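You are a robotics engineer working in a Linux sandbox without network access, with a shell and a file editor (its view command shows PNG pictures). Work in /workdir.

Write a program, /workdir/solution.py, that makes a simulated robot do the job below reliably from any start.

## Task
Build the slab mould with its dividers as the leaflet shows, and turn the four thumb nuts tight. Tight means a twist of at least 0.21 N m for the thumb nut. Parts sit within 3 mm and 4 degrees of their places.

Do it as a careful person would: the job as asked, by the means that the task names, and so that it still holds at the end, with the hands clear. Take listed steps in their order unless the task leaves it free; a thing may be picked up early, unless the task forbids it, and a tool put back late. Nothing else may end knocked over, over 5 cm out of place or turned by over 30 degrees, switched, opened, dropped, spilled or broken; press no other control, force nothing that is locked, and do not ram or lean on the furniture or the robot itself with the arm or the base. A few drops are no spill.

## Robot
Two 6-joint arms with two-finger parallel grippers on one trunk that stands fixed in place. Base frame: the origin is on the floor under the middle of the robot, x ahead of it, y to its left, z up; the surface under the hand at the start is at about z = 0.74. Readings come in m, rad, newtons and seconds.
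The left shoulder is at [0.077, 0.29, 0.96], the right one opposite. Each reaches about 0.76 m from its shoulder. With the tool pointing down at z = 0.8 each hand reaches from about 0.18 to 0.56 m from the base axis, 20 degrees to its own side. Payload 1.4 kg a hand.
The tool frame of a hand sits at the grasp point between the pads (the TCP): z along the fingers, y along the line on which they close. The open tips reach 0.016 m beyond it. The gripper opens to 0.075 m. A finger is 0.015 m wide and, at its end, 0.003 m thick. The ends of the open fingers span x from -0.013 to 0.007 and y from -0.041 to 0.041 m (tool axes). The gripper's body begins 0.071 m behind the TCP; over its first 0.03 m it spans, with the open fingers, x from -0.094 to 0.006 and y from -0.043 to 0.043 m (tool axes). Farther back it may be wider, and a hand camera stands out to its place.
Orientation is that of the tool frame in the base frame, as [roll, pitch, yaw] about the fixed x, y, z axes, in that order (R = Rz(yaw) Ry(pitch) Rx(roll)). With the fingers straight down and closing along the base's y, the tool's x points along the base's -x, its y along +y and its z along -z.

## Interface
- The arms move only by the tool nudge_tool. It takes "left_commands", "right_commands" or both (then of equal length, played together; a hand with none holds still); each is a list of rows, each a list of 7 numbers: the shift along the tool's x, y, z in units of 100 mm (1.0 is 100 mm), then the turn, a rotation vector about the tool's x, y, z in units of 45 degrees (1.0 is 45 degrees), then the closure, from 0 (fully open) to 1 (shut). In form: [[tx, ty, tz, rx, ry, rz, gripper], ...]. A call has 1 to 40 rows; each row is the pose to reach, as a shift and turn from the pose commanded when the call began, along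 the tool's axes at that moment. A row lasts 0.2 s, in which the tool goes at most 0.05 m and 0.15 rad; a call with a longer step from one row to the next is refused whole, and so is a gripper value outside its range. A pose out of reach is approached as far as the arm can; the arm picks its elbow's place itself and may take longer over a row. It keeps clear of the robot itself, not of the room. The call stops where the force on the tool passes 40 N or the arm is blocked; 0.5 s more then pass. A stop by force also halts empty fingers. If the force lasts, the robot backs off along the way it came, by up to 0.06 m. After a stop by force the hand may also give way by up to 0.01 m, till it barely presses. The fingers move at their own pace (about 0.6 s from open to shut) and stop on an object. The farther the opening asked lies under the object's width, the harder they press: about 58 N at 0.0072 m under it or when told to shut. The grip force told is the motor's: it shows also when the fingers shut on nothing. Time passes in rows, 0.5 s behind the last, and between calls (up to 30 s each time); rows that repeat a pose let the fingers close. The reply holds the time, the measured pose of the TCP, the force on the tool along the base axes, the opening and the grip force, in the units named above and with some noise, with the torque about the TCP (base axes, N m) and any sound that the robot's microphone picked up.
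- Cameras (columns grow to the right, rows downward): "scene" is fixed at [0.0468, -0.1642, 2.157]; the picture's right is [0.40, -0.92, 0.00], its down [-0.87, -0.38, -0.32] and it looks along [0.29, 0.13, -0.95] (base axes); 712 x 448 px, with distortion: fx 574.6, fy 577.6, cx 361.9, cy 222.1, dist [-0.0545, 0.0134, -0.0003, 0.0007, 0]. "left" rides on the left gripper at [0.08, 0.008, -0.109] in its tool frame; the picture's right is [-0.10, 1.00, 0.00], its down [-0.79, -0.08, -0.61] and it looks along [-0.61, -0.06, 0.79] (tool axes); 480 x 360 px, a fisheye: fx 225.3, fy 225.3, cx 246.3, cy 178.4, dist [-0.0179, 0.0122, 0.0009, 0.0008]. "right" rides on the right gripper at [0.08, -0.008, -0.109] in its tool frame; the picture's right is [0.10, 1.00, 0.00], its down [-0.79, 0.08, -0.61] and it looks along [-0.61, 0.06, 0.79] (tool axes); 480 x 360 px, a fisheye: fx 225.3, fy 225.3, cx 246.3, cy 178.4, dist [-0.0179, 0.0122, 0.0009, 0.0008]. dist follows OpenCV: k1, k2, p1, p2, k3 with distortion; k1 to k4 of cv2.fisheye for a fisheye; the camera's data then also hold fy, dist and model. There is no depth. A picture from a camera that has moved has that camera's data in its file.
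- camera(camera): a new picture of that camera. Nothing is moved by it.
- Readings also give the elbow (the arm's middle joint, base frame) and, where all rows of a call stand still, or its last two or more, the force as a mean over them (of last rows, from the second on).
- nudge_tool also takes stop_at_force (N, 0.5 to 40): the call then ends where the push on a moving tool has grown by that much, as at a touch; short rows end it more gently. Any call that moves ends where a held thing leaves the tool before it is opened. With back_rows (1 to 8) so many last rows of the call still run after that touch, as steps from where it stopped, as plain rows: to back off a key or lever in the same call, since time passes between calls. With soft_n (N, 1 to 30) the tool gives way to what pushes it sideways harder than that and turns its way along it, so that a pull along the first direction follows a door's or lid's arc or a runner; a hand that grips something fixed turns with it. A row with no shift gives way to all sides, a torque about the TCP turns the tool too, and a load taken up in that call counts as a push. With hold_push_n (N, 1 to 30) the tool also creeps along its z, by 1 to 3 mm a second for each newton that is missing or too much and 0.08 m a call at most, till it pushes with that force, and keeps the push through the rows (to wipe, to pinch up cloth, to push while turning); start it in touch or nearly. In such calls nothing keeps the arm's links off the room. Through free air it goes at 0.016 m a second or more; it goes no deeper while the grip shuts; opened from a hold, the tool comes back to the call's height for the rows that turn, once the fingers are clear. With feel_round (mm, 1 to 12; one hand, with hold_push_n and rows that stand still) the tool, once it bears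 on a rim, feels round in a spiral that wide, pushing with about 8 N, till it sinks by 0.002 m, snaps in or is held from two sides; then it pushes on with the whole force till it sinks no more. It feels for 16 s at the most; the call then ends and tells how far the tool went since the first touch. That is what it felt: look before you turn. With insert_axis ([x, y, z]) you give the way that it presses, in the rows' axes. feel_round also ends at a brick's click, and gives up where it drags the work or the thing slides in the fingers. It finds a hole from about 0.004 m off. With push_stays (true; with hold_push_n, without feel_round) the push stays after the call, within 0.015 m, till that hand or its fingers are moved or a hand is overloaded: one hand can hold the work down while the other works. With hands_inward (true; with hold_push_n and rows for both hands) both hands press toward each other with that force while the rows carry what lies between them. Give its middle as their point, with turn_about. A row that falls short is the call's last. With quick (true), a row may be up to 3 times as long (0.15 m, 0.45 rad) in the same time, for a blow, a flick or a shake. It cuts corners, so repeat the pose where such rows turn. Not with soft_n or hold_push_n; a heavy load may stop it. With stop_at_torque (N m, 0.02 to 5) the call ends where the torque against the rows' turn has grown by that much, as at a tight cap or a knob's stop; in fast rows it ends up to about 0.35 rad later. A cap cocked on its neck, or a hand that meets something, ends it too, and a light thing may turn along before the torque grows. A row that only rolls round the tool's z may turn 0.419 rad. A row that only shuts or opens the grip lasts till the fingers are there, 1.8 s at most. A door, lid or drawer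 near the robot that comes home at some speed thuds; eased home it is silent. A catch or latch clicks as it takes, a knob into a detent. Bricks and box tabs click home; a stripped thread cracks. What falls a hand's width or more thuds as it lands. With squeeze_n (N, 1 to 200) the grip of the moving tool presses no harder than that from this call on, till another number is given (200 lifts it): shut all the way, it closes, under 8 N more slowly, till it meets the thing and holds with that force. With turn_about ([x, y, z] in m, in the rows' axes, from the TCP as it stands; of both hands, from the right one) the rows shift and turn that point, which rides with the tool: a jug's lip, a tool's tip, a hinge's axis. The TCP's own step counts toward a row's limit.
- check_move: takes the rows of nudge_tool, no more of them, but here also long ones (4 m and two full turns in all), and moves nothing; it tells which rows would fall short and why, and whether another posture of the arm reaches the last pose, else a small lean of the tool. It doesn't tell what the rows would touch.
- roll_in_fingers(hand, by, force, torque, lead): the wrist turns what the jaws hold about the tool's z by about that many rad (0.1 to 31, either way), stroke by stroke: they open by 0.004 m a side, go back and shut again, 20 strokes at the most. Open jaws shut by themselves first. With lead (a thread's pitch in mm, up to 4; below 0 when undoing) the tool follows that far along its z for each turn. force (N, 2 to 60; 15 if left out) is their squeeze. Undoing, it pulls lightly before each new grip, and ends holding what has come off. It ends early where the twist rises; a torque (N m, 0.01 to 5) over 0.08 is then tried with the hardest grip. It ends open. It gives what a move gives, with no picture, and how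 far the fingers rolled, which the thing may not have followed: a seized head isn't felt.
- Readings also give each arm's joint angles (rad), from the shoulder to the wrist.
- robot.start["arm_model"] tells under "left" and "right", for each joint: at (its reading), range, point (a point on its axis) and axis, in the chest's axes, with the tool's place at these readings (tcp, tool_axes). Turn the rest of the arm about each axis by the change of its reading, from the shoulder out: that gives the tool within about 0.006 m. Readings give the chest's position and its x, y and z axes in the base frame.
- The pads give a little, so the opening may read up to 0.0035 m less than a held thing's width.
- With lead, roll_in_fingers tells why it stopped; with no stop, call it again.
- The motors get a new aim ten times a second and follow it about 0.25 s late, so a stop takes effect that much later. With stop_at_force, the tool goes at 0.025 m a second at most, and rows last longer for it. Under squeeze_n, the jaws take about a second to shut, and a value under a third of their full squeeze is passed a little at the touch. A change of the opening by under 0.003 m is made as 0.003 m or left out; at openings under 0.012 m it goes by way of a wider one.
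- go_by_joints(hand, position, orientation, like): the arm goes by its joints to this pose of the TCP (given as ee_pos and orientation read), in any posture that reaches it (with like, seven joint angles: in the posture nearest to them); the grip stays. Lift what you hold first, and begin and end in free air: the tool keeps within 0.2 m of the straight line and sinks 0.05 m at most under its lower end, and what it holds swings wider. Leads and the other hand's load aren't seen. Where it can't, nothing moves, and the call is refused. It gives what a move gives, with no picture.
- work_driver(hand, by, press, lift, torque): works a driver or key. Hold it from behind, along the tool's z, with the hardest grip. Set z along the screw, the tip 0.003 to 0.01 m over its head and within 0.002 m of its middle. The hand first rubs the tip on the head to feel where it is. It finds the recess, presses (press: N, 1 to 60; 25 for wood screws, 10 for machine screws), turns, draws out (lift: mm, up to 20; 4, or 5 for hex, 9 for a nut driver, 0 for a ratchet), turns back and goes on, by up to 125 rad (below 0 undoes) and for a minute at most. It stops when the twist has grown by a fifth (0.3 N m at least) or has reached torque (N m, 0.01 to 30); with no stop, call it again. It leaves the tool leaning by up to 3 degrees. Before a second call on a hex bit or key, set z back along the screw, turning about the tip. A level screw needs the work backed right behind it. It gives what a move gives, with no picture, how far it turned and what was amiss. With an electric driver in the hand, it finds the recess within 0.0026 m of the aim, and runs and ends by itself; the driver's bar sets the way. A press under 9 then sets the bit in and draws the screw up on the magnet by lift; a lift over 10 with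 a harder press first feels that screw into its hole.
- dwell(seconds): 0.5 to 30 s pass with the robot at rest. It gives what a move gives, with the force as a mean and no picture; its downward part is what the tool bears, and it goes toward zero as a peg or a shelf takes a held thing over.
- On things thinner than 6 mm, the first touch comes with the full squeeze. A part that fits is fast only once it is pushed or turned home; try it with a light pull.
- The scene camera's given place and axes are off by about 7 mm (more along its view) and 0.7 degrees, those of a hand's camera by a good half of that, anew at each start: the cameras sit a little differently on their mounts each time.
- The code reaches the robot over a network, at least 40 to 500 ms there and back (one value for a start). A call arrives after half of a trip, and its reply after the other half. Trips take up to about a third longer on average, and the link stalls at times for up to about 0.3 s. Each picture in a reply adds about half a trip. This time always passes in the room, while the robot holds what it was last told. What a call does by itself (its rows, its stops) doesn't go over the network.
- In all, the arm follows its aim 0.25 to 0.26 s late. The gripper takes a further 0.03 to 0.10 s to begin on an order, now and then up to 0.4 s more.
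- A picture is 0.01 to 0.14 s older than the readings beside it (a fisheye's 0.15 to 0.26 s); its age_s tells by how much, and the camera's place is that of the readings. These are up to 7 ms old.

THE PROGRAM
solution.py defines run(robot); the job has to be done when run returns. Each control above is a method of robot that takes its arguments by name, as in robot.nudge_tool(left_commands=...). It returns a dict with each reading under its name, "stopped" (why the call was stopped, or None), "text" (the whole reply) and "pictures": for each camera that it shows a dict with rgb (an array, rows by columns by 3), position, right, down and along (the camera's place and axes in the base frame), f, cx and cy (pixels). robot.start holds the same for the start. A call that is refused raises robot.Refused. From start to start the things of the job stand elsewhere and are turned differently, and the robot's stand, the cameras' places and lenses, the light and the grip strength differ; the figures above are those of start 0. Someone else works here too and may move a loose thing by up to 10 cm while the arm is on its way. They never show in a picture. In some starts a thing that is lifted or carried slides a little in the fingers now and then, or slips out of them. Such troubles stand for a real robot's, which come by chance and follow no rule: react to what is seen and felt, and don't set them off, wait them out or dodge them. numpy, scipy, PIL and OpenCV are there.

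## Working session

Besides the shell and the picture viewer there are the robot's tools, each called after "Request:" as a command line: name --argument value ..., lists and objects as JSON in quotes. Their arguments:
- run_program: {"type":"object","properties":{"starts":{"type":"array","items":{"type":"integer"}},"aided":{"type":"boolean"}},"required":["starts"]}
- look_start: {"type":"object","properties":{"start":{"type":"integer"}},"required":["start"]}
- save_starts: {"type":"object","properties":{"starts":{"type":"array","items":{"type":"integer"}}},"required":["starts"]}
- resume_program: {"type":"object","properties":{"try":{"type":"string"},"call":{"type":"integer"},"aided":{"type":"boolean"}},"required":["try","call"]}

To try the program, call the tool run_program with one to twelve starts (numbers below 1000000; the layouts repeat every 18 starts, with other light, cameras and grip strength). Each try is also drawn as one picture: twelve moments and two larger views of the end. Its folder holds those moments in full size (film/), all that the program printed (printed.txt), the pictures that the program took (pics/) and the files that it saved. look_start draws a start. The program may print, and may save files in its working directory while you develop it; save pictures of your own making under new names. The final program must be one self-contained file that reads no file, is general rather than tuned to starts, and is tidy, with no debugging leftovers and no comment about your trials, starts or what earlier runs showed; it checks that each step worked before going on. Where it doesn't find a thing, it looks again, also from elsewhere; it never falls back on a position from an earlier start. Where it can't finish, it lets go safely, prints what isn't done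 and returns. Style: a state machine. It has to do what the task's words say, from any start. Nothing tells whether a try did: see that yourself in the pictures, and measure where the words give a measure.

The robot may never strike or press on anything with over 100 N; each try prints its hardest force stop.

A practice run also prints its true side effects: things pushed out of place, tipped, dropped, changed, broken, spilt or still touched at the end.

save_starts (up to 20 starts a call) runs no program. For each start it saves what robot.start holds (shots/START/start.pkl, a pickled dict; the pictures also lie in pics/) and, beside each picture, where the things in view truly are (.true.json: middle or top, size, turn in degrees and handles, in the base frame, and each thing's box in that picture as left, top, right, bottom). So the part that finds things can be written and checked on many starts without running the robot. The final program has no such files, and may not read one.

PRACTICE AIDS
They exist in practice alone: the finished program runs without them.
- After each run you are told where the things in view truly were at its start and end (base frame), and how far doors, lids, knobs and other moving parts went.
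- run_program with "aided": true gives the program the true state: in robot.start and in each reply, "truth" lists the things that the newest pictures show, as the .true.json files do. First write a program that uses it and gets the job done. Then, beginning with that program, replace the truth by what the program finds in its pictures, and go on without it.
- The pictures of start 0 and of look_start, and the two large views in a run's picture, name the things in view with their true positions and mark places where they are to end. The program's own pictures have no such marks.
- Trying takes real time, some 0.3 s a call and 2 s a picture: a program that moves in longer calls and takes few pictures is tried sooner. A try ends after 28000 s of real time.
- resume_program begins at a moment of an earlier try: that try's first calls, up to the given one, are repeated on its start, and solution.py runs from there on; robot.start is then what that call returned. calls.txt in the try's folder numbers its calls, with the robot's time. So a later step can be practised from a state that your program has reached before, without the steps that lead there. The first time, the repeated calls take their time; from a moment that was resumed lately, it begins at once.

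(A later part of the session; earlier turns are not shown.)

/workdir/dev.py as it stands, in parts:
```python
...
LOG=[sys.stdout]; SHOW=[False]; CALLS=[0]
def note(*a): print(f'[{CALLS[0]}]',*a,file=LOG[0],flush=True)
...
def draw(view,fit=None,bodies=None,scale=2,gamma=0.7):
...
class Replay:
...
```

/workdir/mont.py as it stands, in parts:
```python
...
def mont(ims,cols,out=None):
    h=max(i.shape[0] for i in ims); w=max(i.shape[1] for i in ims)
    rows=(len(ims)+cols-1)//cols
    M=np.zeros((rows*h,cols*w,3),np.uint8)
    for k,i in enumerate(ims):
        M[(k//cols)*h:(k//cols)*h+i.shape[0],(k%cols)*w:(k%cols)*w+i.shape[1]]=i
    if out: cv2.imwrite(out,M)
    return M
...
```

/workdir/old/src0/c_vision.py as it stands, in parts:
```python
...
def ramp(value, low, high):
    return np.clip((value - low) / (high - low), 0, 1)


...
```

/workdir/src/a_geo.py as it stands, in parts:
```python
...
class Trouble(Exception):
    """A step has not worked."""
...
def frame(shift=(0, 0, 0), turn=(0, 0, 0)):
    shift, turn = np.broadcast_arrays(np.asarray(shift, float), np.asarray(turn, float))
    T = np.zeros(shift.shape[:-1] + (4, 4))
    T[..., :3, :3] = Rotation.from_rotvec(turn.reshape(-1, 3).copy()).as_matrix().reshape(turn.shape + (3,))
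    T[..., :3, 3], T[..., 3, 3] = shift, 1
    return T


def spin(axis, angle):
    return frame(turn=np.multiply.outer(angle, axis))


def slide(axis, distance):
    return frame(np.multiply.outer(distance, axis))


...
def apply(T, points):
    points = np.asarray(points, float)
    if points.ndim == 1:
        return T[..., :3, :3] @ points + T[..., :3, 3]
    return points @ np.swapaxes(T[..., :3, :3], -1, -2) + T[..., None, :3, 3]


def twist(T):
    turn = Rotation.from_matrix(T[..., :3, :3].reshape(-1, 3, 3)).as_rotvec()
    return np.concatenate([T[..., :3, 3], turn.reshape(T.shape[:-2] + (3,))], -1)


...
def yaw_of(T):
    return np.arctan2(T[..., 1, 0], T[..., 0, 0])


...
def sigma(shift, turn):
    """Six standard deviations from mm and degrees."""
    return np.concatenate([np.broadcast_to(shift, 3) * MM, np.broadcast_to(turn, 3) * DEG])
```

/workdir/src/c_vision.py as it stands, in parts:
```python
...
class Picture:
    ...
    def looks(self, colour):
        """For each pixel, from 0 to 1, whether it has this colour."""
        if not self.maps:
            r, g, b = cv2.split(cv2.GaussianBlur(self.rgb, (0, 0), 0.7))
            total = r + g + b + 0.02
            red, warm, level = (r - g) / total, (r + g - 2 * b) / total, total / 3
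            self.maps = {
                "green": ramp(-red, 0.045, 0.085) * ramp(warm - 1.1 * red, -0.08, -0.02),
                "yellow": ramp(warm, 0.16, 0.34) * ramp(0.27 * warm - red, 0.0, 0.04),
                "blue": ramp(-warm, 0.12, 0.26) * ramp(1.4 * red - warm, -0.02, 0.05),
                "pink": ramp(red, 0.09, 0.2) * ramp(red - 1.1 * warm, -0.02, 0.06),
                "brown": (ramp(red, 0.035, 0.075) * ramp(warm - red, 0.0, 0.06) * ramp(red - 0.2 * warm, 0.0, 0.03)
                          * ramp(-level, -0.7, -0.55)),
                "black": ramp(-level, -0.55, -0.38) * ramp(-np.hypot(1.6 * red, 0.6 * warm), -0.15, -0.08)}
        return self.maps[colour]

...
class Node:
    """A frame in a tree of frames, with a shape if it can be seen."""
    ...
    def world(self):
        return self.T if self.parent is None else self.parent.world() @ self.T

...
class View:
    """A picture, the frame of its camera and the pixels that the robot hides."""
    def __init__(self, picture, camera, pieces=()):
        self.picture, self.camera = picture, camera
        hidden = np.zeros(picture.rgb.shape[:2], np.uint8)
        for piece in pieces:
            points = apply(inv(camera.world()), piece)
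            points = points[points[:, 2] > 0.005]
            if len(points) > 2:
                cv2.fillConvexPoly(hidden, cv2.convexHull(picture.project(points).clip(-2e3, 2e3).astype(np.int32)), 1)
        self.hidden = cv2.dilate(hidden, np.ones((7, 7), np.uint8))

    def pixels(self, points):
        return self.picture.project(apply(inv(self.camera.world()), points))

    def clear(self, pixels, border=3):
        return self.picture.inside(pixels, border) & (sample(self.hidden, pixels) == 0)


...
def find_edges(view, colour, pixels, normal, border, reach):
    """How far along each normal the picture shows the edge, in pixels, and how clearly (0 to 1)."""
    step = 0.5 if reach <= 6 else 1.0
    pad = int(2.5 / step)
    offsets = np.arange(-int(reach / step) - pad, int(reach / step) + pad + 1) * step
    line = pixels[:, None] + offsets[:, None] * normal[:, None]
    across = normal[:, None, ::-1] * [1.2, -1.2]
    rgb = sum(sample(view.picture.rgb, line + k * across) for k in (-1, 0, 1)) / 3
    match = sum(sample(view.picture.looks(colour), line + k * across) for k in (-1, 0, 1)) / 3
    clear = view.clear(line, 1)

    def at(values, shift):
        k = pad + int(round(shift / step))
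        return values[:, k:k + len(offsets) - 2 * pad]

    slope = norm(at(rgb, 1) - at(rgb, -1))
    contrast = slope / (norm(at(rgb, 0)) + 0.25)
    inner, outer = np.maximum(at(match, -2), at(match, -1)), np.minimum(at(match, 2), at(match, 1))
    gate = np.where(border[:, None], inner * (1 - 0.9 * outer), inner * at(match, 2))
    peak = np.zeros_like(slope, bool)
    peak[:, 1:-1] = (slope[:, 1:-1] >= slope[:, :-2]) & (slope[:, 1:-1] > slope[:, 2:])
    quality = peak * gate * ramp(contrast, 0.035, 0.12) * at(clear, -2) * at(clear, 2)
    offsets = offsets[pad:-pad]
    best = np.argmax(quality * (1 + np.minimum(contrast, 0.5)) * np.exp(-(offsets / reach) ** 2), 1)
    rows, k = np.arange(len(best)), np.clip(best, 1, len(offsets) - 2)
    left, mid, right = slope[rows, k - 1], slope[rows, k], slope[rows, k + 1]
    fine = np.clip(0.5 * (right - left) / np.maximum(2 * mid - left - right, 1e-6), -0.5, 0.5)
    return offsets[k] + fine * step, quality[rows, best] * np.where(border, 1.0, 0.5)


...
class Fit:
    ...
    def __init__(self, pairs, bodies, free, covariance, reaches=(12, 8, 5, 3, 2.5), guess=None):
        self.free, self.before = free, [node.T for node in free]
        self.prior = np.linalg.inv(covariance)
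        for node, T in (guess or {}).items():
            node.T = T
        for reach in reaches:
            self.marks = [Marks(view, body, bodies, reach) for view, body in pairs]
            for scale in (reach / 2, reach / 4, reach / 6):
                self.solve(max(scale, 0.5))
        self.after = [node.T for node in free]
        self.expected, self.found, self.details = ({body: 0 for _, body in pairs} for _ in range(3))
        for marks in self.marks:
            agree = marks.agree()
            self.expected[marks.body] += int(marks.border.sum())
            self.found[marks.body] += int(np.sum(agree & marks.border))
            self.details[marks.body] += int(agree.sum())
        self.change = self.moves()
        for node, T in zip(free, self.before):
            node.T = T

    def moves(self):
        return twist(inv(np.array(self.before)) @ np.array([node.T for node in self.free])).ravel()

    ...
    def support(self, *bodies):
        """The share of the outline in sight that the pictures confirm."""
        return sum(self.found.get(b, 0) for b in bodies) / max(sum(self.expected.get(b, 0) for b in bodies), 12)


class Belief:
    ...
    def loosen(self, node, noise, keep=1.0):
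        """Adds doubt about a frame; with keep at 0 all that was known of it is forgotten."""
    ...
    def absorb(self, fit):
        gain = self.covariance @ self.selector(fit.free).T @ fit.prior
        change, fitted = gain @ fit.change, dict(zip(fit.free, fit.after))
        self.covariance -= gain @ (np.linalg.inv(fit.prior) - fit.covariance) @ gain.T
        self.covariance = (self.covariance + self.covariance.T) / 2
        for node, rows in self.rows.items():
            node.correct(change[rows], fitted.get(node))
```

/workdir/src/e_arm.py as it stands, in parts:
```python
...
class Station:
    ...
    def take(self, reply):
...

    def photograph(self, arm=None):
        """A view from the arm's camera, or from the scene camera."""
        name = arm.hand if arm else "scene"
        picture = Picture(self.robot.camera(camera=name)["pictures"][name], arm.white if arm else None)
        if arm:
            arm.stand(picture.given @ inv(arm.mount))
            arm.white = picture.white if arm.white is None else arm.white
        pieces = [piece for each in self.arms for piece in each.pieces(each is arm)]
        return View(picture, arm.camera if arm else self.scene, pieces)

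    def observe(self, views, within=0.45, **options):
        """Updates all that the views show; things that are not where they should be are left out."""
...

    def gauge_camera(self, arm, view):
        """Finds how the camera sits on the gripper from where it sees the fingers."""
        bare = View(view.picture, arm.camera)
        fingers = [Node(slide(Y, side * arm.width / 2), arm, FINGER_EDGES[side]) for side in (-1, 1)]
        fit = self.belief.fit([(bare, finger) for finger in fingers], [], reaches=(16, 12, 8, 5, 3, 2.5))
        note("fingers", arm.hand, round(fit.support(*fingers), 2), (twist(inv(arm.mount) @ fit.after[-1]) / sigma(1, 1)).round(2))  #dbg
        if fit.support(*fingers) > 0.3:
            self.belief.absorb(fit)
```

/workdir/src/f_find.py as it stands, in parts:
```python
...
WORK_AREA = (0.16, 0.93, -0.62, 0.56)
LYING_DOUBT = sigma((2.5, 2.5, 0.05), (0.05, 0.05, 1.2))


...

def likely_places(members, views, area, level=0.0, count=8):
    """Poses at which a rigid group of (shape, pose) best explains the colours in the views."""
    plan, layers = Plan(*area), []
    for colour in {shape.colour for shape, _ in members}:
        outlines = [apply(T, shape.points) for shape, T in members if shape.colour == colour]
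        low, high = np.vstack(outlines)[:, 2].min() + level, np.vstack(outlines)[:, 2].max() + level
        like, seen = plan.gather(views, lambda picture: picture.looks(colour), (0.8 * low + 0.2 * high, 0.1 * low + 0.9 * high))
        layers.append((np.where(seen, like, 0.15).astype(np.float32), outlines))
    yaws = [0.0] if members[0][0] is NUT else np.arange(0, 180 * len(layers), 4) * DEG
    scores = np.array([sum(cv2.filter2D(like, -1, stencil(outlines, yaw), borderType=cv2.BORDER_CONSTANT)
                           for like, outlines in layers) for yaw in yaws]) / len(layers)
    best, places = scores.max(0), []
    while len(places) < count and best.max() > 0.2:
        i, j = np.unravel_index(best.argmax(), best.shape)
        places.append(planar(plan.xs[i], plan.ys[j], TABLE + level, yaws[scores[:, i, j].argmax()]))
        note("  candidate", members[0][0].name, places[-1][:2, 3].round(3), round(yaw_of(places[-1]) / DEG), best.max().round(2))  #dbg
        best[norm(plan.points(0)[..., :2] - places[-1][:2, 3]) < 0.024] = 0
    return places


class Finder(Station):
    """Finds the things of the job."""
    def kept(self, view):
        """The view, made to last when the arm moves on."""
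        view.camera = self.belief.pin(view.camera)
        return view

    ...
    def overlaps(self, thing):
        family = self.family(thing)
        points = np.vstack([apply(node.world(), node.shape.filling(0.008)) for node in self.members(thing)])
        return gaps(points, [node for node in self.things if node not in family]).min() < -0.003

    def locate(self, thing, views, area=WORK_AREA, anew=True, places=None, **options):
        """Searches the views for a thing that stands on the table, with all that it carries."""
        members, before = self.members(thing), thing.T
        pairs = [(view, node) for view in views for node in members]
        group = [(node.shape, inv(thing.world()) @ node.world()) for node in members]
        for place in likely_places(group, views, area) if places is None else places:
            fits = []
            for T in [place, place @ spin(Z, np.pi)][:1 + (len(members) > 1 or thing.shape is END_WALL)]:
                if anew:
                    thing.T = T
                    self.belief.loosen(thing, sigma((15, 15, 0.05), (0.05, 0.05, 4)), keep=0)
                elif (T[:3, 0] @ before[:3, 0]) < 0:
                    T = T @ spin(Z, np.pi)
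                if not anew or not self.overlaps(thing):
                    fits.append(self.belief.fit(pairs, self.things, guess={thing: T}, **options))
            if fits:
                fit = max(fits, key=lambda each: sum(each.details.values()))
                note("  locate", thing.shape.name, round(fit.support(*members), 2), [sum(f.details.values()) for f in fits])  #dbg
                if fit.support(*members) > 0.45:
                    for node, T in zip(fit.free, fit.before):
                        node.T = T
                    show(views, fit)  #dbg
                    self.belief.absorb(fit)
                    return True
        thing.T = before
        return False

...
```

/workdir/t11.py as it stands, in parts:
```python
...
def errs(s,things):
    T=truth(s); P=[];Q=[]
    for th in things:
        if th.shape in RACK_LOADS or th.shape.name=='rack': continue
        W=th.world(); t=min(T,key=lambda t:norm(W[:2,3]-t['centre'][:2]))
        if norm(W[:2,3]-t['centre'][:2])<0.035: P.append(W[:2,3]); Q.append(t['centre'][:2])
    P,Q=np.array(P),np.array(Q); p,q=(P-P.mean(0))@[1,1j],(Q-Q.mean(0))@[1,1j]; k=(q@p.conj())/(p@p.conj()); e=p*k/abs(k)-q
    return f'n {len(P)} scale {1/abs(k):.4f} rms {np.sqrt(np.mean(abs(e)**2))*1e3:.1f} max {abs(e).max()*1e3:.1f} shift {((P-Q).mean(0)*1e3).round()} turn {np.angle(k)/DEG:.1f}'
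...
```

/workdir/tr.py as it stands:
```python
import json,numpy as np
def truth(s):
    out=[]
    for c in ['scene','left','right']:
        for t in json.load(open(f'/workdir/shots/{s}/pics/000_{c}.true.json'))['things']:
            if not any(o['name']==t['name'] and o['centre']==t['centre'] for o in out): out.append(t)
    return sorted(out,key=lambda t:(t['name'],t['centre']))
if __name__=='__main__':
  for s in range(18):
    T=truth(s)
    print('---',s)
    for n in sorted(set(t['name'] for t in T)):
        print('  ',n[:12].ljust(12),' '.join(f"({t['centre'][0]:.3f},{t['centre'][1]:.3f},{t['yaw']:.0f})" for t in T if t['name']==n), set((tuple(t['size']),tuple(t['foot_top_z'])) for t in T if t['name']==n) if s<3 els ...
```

View /workdir/v/a.png

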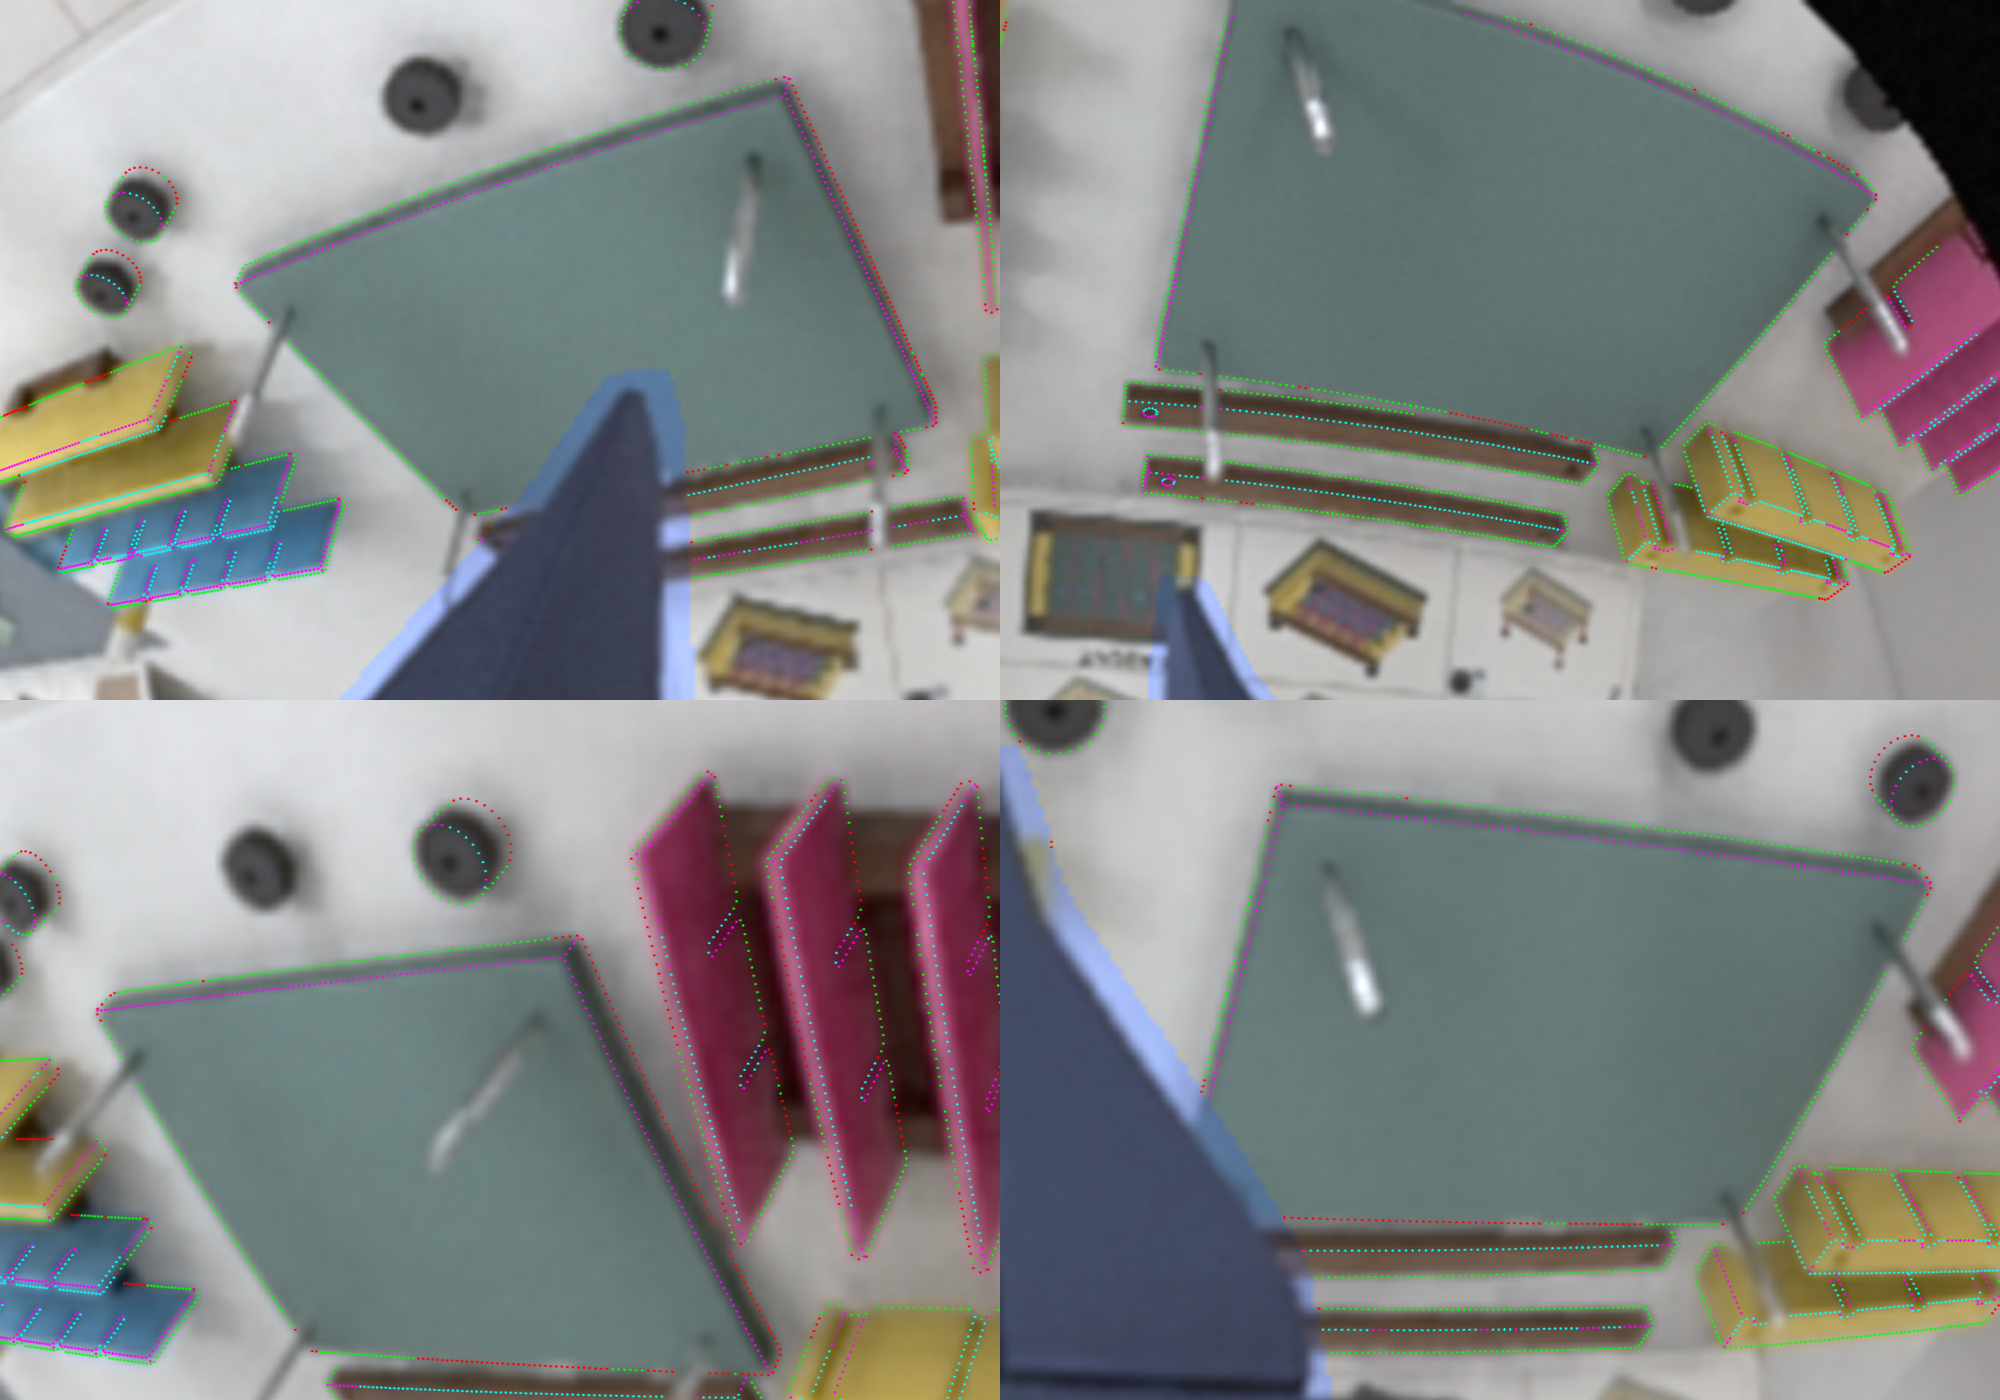

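```bash
cd /workdir; python3 - <<'E'
s=open('/workdir/src/c_vision.py').read()
s=s.replace('"green": ramp(-red, 0.045, 0.085)','"green": ramp(-red, 0.025, 0.055)')
s=s.replace("inner, outer = np.maximum(at(match, -2), at(match, -1)), np.minimum(at(match, 2), at(match, 1))","inner, outer = np.max([at(match, k) for k in (-3, -2, -1)], 0), np.min([at(match, k) for k in (1, 2, 3)], 0)")
s=s.replace("pad = int(2.5 / step)","pad = int(3 / step)")
s=s.replace("quality * (1 + np.minimum(contrast, 0.5))","quality * (0.25 + np.minimum(contrast, 0.5))")
s=s.replace('''        self.picture, self.camera = picture, camera
        hidden = np.zeros(picture.rgb.shape[:2], np.uint8)''','''        self.picture, self.camera = picture, camera
        hidden = np.zeros(picture.rgb.shape[:2], np.uint8)''')
open('/workdir/src/c_vision.py','w').write(s)

s=open('/workdir/src/e_arm.py').read()
a=s.index('    def gauge_camera')
s=s[:a].rstrip()+'\n'
s=s.replace('''    def photograph(self, arm=None):
        """A view from the arm's camera, or from the scene camera."""''','''    def gauge_camera(self, arm, picture):
        """Finds how the camera sits on the gripper from where it sees the fingers."""
        view = View(picture, arm.camera)
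        fingers = [Node(slide(Y, side * arm.width / 2), arm, FINGER_EDGES[side]) for side in (-1, 1)]
        fit = self.belief.fit([(view, finger) for finger in fingers], [], reaches=(16, 12, 8, 5, 3, 2.5))
        note("fingers", arm.hand, round(fit.support(*fingers), 2), (twist(inv(arm.mount) @ fit.after[-1]) / sigma(1, 1)).round(2))  #dbg
        if fit.support(*fingers) > 0.5:
            self.belief.absorb(fit)

    def photograph(self, arm=None, gauge=False):
        """A view from the arm's camera, or from the scene camera."""''')
s=s.replace('''            arm.white = picture.white if arm.white is None else arm.white
''','''            arm.white = picture.white if arm.white is None else arm.white
        if gauge:
            self.gauge_camera(arm, picture)
''')
open('/workdir/src/e_arm.py','w').write(s)

s=open('/workdir/src/f_find.py').read()
s=s.replace("def likely_places(members, views, area, level=0.0, count=8):","def likely_places(members, views, area, yaws=None, level=0.0, count=6):")
s=s.replace("np.where(seen, like, 0.15)","np.where(seen, like, 0.2 if yaws is None else 0.5)")
s=s.replace('''    yaws = [0.0] if members[0][0] is NUT else np.arange(0, 180 * len(layers), 4) * DEG
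''','''    if yaws is None:
        yaws = [0.0] if members[0][0] is NUT else np.arange(0, 180 * len(layers), 4) * DEG
''')
a=s.index('    def locate(')
s=s[:a]+'''    def locate(self, thing, views, area=WORK_AREA):
        """Searches the views for a thing that stands on the table, with all that it carries."""
        members, before = self.members(thing), thing.T
        pairs = [(view, node) for view in views for node in members]
        group = [(node.shape, inv(thing.world()) @ node.world()) for node in members]
        for place in likely_places(group, views, area):
            fits = []
            for thing.T in [place, place @ spin(Z, np.pi)][:1 + (len(members) > 1 or thing.shape is END_WALL)]:
                self.belief.loosen(thing, UNKNOWN_PLACE, keep=0)
                if not self.overlaps(thing):
                    fits.append(self.belief.fit(pairs, self.things, reaches=(8, 5, 3, 2.5)))
            if fits:
                fit = max(fits, key=lambda each: sum(each.details.values()))
                note("  locate", thing.shape.name, round(fit.support(*members), 2), [sum(f.details.values()) for f in fits])  #dbg
                if fit.support(*members) > 0.45:
                    self.belief.absorb(fit)
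                    return True
        thing.T = before
        return False

    def add(self, shape):
        """A new thing, as yet nowhere, with its load if it is a rack."""
        thing = Node(frame(), shape=shape)
        self.things.append(thing)
        for part, y in RACK_LOADS.get(shape, ()):
            self.things.append(Node(frame((0, y * MM, 6 * MM)), thing, part))
            self.belief.loosen(self.things[-1], IN_RACK, keep=0)
        return thing

    def find_base(self, views):
        """Finds the base, and by it the true places of the cameras."""
        places = likely_places([(BASE, frame())], views, WORK_AREA)
        if not places:
            raise Trouble("the base is not in sight")
        base = self.add(BASE)
        base.T = places[0]
        self.belief.loosen(base, sigma((30, 30, 0.05), (0.05, 0.05, 5)), keep=0)
        used = []
        for view in sorted(views, key=lambda view: -view.clear(view.pixels(apply(base.T, BASE.points))).mean()):
            yaws = yaw_of(base.T) + np.arange(-8, 9, 2) * DEG
            for place in likely_places([(BASE, frame())], [view], around(base, 0.24), yaws, count=2):
                fit = self.belief.fit([(view, base)], [base], reaches=(16, 12, 8, 5, 3, 2.5), guess={base: place})
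                note("  base", round(fit.support(base), 2), fit.expected[base], round(fit.surprise, 1))  #dbg
                if fit.support(base) > 0.55 and fit.surprise < 6:
                    self.belief.absorb(fit)
                    used.append(view)
                    break
        return base, used

    def take_stock(self, views):
        """Finds all things of the job in views whose cameras are as yet only roughly known."""
        self.things, doubt = [], self.belief.covariance.copy()
        self.base, views = self.find_base(views)
        for shape in (LONG_RACK, SHORT_RACK, END_WALL, END_WALL, BAR, BAR, NUT, NUT, NUT, NUT):
            if not self.locate(self.add(shape), views):
                raise Trouble(f"a {shape.name} is not in sight")
        self.belief.covariance[:len(doubt), :len(doubt)] = doubt
        for thing in self.things:
            self.belief.loosen(thing, IN_RACK if thing.parent else UNKNOWN_PLACE, keep=0)
        self.observe(views, within=3, reaches=(5, 4, 3, 3, 2.5, 2.5))
        for thing in self.things:
            self.belief.loosen(thing, sigma(0, 0) if thing.parent else LYING_DOUBT)
'''
s=s.replace('''LYING_DOUBT = sigma((2.5, 2.5, 0.05), (0.05, 0.05, 1.2))
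''','''UNKNOWN_PLACE = sigma((15, 15, 0.05), (0.03, 0.03, 4))
LYING_DOUBT = sigma((1.5, 1.5, 0), (0, 0, 0.6))
IN_RACK = sigma((1.5, 0.5, 0.1), (1, 0.05, 0.3))


def around(thing, reach):
    x, y = thing.world()[:2, 3]
    return x - reach, x + reach, y - reach, y + reach
''')
open('/workdir/src/f_find.py','w').write(s)
s=open('/workdir/src/c_vision.py').read()
s=s.replace('''        self.change = self.moves()
''','''        self.change = self.moves()
        self.surprise = np.sqrt(self.change @ self.prior @ self.change)
''')
open('/workdir/src/c_vision.py','w').write(s)
E
cat > t9.py <<'E'
from dev import *
from tr import truth
from t11 import errs
def survey(run):
    st=Finder(Replay(run)); views=[]
    for arm in st.arms:
        for i in range(3):
            st.take(st.robot.nudge_tool()); views.append(st.kept(st.photograph(arm,gauge=i<2)))
    views.append(st.kept(st.photograph()))
    try: st.take_stock(views)
    except Trouble as e: print(e)
    return st,views
if __name__=='__main__':
  for s in map(int,sys.argv[1:]):
    LOG[0]=open(f'v/log{s}.txt','w'); t=time.time()
    st,views=survey(f'010_start{s}/'); print(s,errs(s,st.things),round(time.time()-t))
    mont([draw(v,bodies=st.things,scale=1.3 if i<6 else 0.87) for i,v in enumerate(views)],3,f'v/s{s}.png'); st.robot=None; pickle.dump((st,views),open(f'v/sv{s}.pkl','wb'))
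E
export OMP_NUM_THREADS=1 OPENBLAS_NUM_THREADS=1; (python3 t9.py 1 4 6 & python3 t9.py 8 11 15; wait) 2>&1; grep -v candidate v/log8.txt; grep -h "locate end" v/log{1,4,6,11,15}.txt
```

```text
1 n 16 scale 1.0038 rms 1.0 max 1.7 shift [-5.  0.] turn -0.4 12
4 n 16 scale 1.0027 rms 0.9 max 1.7 shift [-1.  1.] turn 0.1 12
6 n 16 scale 1.0022 rms 0.7 max 1.2 shift [-0. -2.] turn 0.6 12
8 n 16 scale 1.0027 rms 0.9 max 1.3 shift [ 1. 13.] turn -1.8 12
11 n 16 scale 1.0021 rms 0.7 max 1.1 shift [-0.  1.] turn -0.1 12
15 n 16 scale 1.0020 rms 0.9 max 1.5 shift [  6. -17.] turn 0.8 12
[2] fingers left 0.96 [-0.14 -1.23 -4.97  0.16  0.33  0.27]
[4] fingers left 0.8 [ 0.12 -1.18 -4.86  0.16  0.24  0.3 ]
[8] fingers right 0.88 [-2.05  0.    5.16  0.22  0.07  0.32]
[10] fingers right 0.96 [-2.04 -0.1   5.22  0.09  0.07  0.29]
[13]   base 0.94 295 1.7
[13]   base 0.93 273 2.1
[13]   base 0.99 241 1.5
[13]   base 0.79 276 1.7
[13]   base 0.98 246 2.8
[13]   base 0.99 245 1.4
[13]   base 0.82 239 1.9
[13]   locate rack 0.86 [3070, 15]
[13]   locate rack 0.81 [2673, 2675]
[13]   locate end wall 0.89 [870, 970]
[13]   locate end wall 0.91 [1696, 1201]
[13]   locate clamp bar 0.91 [1247]
[13]   locate clamp bar 0.97 [1069]
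[13]   locate thumb nut 0.95 [171]
[13]   locate thumb nut 0.94 [148]
[13]   locate thumb nut 0.96 [144]
[13]   locate thumb nut 0.96 [173]
[13] fit base:0.92/1804 side wall:0.82/378 side wall:0.96/579 long divider:0.71/381 long divider:0.85/670 short divider:0.88/553 short divider:0.92/484 short divider:0.80/533 short divider:0.76/573 end wall:0.91/987 clamp bar:0.97/806 clamp bar:0.97/718 thumb nut:1.00/170 thumb nut:0.96/143 thumb nut:0.99/136 thumb nut:0.99/164 end wall:0.90/690
[13]   locate end wall 0.9 [979, 1150]
[13]   locate end wall 0.89 [773, 726]
[13]   locate end wall 0.92 [1629, 1196]
[13]   locate end wall 0.88 [813, 884]
[13]   locate end wall 0.95 [1405, 1251]
[13]   locate end wall 0.88 [661, 866]
[13]   locate end wall 0.8 [930, 949]
[13]   locate end wall 0.94 [1051, 1126]
[13]   locate end wall 0.48 [817, 639]
[13]   locate end wall 0.69 [1293, 1028]
```

```bash
cd /workdir; ls; wc -l src/*.py; cat src/a_geo.py src/b_shapes.py
```

```text
K.pkl
__pycache__
cal0.pkl
cal1.pkl
cal2.pkl
cam.py
dev.py
dims.py
lib.py
mont.py
old
pics
runs
shots
solution.py
src
start0
t1.py
t10.py
t11.py
t2.py
t3.py
t4.py
t5.py
t6.py
t7.py
t8.py
t9.py
tex.py
tr.py
tri.py
v
  103 src/a_geo.py
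  136 src/b_shapes.py
  337 src/c_vision.py
   87 src/d_kin.py
  263 src/e_arm.py
  147 src/f_find.py
 1073 total
import itertools

import cv2
import numpy as np
from scipy.spatial.transform import Rotation

MM = 1e-3
DEG = np.pi / 180
TABLE = 0.74
X, Y, Z = np.eye(3)
DOWN = np.diag([-1.0, 1, -1, 1])


class Trouble(Exception):
    """A step has not worked."""


# ---------------------------------------------------------------- rigid motions (single or stacked)

def norm(v):
    return np.linalg.norm(v, axis=-1)


def unit(v):
    v = np.asarray(v, float)
    return v / np.maximum(norm(v)[..., None], 1e-12)


def ramp(value, low, high):
    return np.clip((value - low) / (high - low), 0, 1)


def wrap(angle, period=2 * np.pi):
    return (angle + period / 2) % period - period / 2


def grid(*axes):
    """Every combination of the values, as one flat array for each axis."""
    return [values.ravel() for values in np.meshgrid(*axes, indexing="ij")]


def frame(shift=(0, 0, 0), turn=(0, 0, 0)):
    shift, turn = np.broadcast_arrays(np.asarray(shift, float), np.asarray(turn, float))
    T = np.zeros(shift.shape[:-1] + (4, 4))
    T[..., :3, :3] = Rotation.from_rotvec(turn.reshape(-1, 3).copy()).as_matrix().reshape(turn.shape + (3,))
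    T[..., :3, 3], T[..., 3, 3] = shift, 1
    return T


def spin(axis, angle):
    return frame(turn=np.multiply.outer(angle, axis))


def slide(axis, distance):
    return frame(np.multiply.outer(distance, axis))


def planar(x, y, z, yaw):
    return frame(np.stack(np.broadcast_arrays(x, y, z), -1), np.multiply.outer(yaw, Z))


def inv(T):
    out = T.copy()
    out[..., :3, :3] = np.swapaxes(T[..., :3, :3], -1, -2)
    out[..., :3, 3] = -np.einsum("...ji,...j->...i", T[..., :3, :3], T[..., :3, 3])
    return out


def apply(T, points):
    points = np.asarray(points, float)
    if points.ndim == 1:
        return T[..., :3, :3] @ points + T[..., :3, 3]
    return points @ np.swapaxes(T[..., :3, :3], -1, -2) + T[..., None, :3, 3]


def twist(T):
    turn = Rotation.from_matrix(T[..., :3, :3].reshape(-1, 3, 3)).as_rotvec()
    return np.concatenate([T[..., :3, 3], turn.reshape(T.shape[:-2] + (3,))], -1)


def untwist(v):
    return frame(v[..., :3], v[..., 3:])


def between(A, B, share):
    return A @ untwist(np.multiply.outer(share, twist(inv(A) @ B)))


def raised(T, height):
    return slide(Z, height) @ T


def yaw_of(T):
    return np.arctan2(T[..., 1, 0], T[..., 0, 0])


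def tilt_of(T):
    return np.arccos(np.clip(T[..., 2, 2], -1, 1))


def sigma(shift, turn):
    """Six standard deviations from mm and degrees."""
    return np.concatenate([np.broadcast_to(shift, 3) * MM, np.broadcast_to(turn, 3) * DEG])
# ---------------------------------------------------------------- the kit (drawn in mm)

PLATE, HEIGHT, STUD_TOP, BAR_HEIGHT, NUT_HEIGHT = 14, 45, 89, 12, 16
STUDS = [(x, y) for x in (-112, 112) for y in (-74, 74)]
CHAMFER = 2


def circle(radius, x=0.0, y=0.0, n=20):
    return [(x + radius * np.cos(a), y + radius * np.sin(a)) for a in np.arange(n) * 2 * np.pi / n]


class Shape:
    """Points along a thing's edges with the normals of the faces that meet there, and boxes that fill it."""

    def __init__(self, name, colour="", boxes=()):
        self.name, self.colour = name, colour
        self.points, self.tangent, self.face_a, self.face_b = (np.zeros((0, 3)) for _ in range(4))
        self.boxes = np.zeros((0, 2, 3))
        for box in boxes:
            self.box(*box)

    def edge(self, p, q, a, b, step=3.0):
        p, q = np.array(p, float), np.array(q, float)
        n = max(1, int(norm(q - p) / step + 0.13))
        self.points = np.vstack([self.points, (p + np.outer((np.arange(n) + 0.5) / n, q - p)) * MM])
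        self.tangent = np.vstack([self.tangent, np.tile(unit(q - p), (n, 1))])
        self.face_a = np.vstack([self.face_a, np.tile(unit(a), (n, 1))])
        self.face_b = np.vstack([self.face_b, np.tile(unit(b), (n, 1))])

    def prism(self, outline, u, v, w, low, high, rims=True, uprights=True):
        """The outline runs anticlockwise in the axes u, v; it is drawn out along w."""
        corners = [a * u + b * v for a, b in outline]
        sides = list(zip(corners, corners[1:] + corners[:1]))
        out = [unit(((q - p) @ v) * u - ((q - p) @ u) * v) for p, q in sides]
        for i, (p, q) in enumerate(sides):
            if rims:
                self.edge(p + low * w, q + low * w, out[i], -w)
                self.edge(p + high * w, q + high * w, out[i], w)
            if uprights and out[i - 1] @ (q - p) < 0:
                self.edge(p + low * w, p + high * w, out[i - 1], out[i])

    def hole(self, x, y, top):
        ring = [np.array([a, b, top - 1.7]) for a, b in circle(3.3, x, y, 12)]
        for p, q in zip(ring, ring[1:] + ring[:1]):
            self.edge(p, q, Z + 0.45 * unit(np.cross(Z, q - p)), Z - 0.45 * unit(np.cross(Z, q - p)))

    def box(self, x0, x1, y0, y1, z0, z1):
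        self.boxes = np.vstack([self.boxes, [np.sort([[x0, y0, z0], [x1, y1, z1]], axis=0) * MM]])
        self.low, self.high = self.boxes[:, 0].min(0), self.boxes[:, 1].max(0)

    def block(self, x, y, z0, z1):
        self.prism([(-x, -y), (x, -y), (x, y), (-x, y)], X, Y, Z, z0, z1)
        self.box(-x, x, -y, y, z0, z1)
        return self

    def filling(self, step):
        """Points that fill the box round the thing."""
        return np.stack(grid(*(np.linspace(a, b, int((b - a) / step) + 2) for a, b in zip(self.low, self.high))), 1)


def make_base():
    shape = Shape("base", "green").block(131, 95, 2, PLATE)
    for x, y in STUDS:
        shape.box(x - 3, x + 3, y - 3, y + 3, PLATE, STUD_TOP)
    return shape


def make_end_wall():
    half, face, back = 88, 11.5, 6.7
    shape = Shape("end wall", "yellow", [(-half, half, -face, back, 0, HEIGHT)])
    grooves = ((74, 4.3), (24, 2.3), (-24, 2.3), (-74, 4.3))
    for c in (0, CHAMFER):
        outline = [(-half, -face), (half, -face), (half, face)]
        for x, w in grooves:
            outline += [(x + w + c, face), (x + w + c, back), (x - w - c, back), (x - w - c, face)]
        shape.prism(outline + [(-half, face)], X, Y, Z, CHAMFER - c, HEIGHT - CHAMFER + c, rims=c > 0, uprights=c == 0)
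    cuts = [half] + [x + s * w for x, w in grooves for s in (1, -1)] + [-half]
    for a, b in zip(cuts[::2], cuts[1::2]):
        shape.box(a, b, back, face, 0, HEIGHT)
    for x in (-74, 74):
        shape.hole(x, -2.5, HEIGHT)
    return shape


def make_divider(name, colour, half, slots, slots_up):
    def level(z):
        return z if slots_up else HEIGHT - z

    shape = Shape(name, colour, [(-half, half, -2, 2, level(0), level(22))])
    cuts = [half] + [x + s * 2.3 for x in slots for s in (1, -1)] + [-half]
    for a, b in zip(cuts[::2], cuts[1::2]):
        shape.box(a, b, -2, 2, level(22), level(HEIGHT))
    outline = [(-half, 0), (half, 0), (half, HEIGHT)]
    for a, b in zip(cuts[1:-1:2], cuts[2::2]):
        outline += [(a + CHAMFER, HEIGHT), (a, HEIGHT - CHAMFER), (a, 22), (b, 22), (b, HEIGHT - CHAMFER), (b - CHAMFER, HEIGHT)]
    outline = [(x, level(z)) for x, z in outline + [(-half, HEIGHT)]]
    shape.prism(outline if slots_up else outline[::-1], X, Z, Y, -2, 2)
    return shape


def make_bar():
    shape = Shape("clamp bar", "brown").block(124, 9, 0, BAR_HEIGHT)
    for x in (-112, 112):
        shape.hole(x, 0, BAR_HEIGHT)
    return shape


def make_nut():
    shape = Shape("thumb nut", "black", [(-a, a, -b, b, 0, NUT_HEIGHT) for a, b in ((12.5, 5), (5, 12.5), (9.5, 9.5))])
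    shape.prism(circle(14.2, n=28), X, Y, Z, 6, NUT_HEIGHT)
    return shape


def make_rack(x, y):
    shape = Shape("rack", "brown", [(-x, x, -y, y, 0, 6), (-x, 16 - x, -y, y, 6, 18), (x - 16, x, -y, y, 6, 18)])
    outline = [(-x, 0), (x, 0), (x, 18), (x - 16, 18), (x - 16, 6), (16 - x, 6), (16 - x, 18), (-x, 18)]
    shape.prism(outline, X, Z, Y, -y, y)
    return shape


BASE, END_WALL, BAR, NUT = make_base(), make_end_wall(), make_bar(), make_nut()
SIDE_WALL = Shape("side wall", "yellow").block(102.5, 4, 0, HEIGHT)
LONG_DIVIDER = make_divider("long divider", "blue", 102.5, (60, 20, -20, -60), True)
SHORT_DIVIDER = make_divider("short divider", "pink", 69.5, (24, -24), False)
LONG_RACK, SHORT_RACK = make_rack(48, 83.5), make_rack(56, 76)
RACK_LOADS = {LONG_RACK: [(SIDE_WALL, -67.5), (SIDE_WALL, -22.5), (LONG_DIVIDER, 22.5), (LONG_DIVIDER, 67.5)],
              SHORT_RACK: [(SHORT_DIVIDER, y) for y in (-60, -20, 20, 60)]}

# The places of the parts on the base, in the leaflet's order.
SEATS = {shape: [planar(x * MM, y * MM, z * MM, yaw * DEG) for x, y, z, yaw in seats] for shape, seats in (
    (END_WALL, [(109.5, 0, PLATE, 90), (-109.5, 0, PLATE, -90)]),
    (SIDE_WALL, [(0, y, PLATE, 0) for y in (74, -74)]),
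    (LONG_DIVIDER, [(0, y, PLATE, 0) for y in (24, -24)]),
    (SHORT_DIVIDER, [(x, 0, PLATE, 90) for x in (60, 20, -20, -60)]),
    (BAR, [(0, y, PLATE + HEIGHT, 0) for y in (74, -74)]),
    (NUT, [(x, y, PLATE + HEIGHT + BAR_HEIGHT, 0) for x, y in STUDS]))}
```

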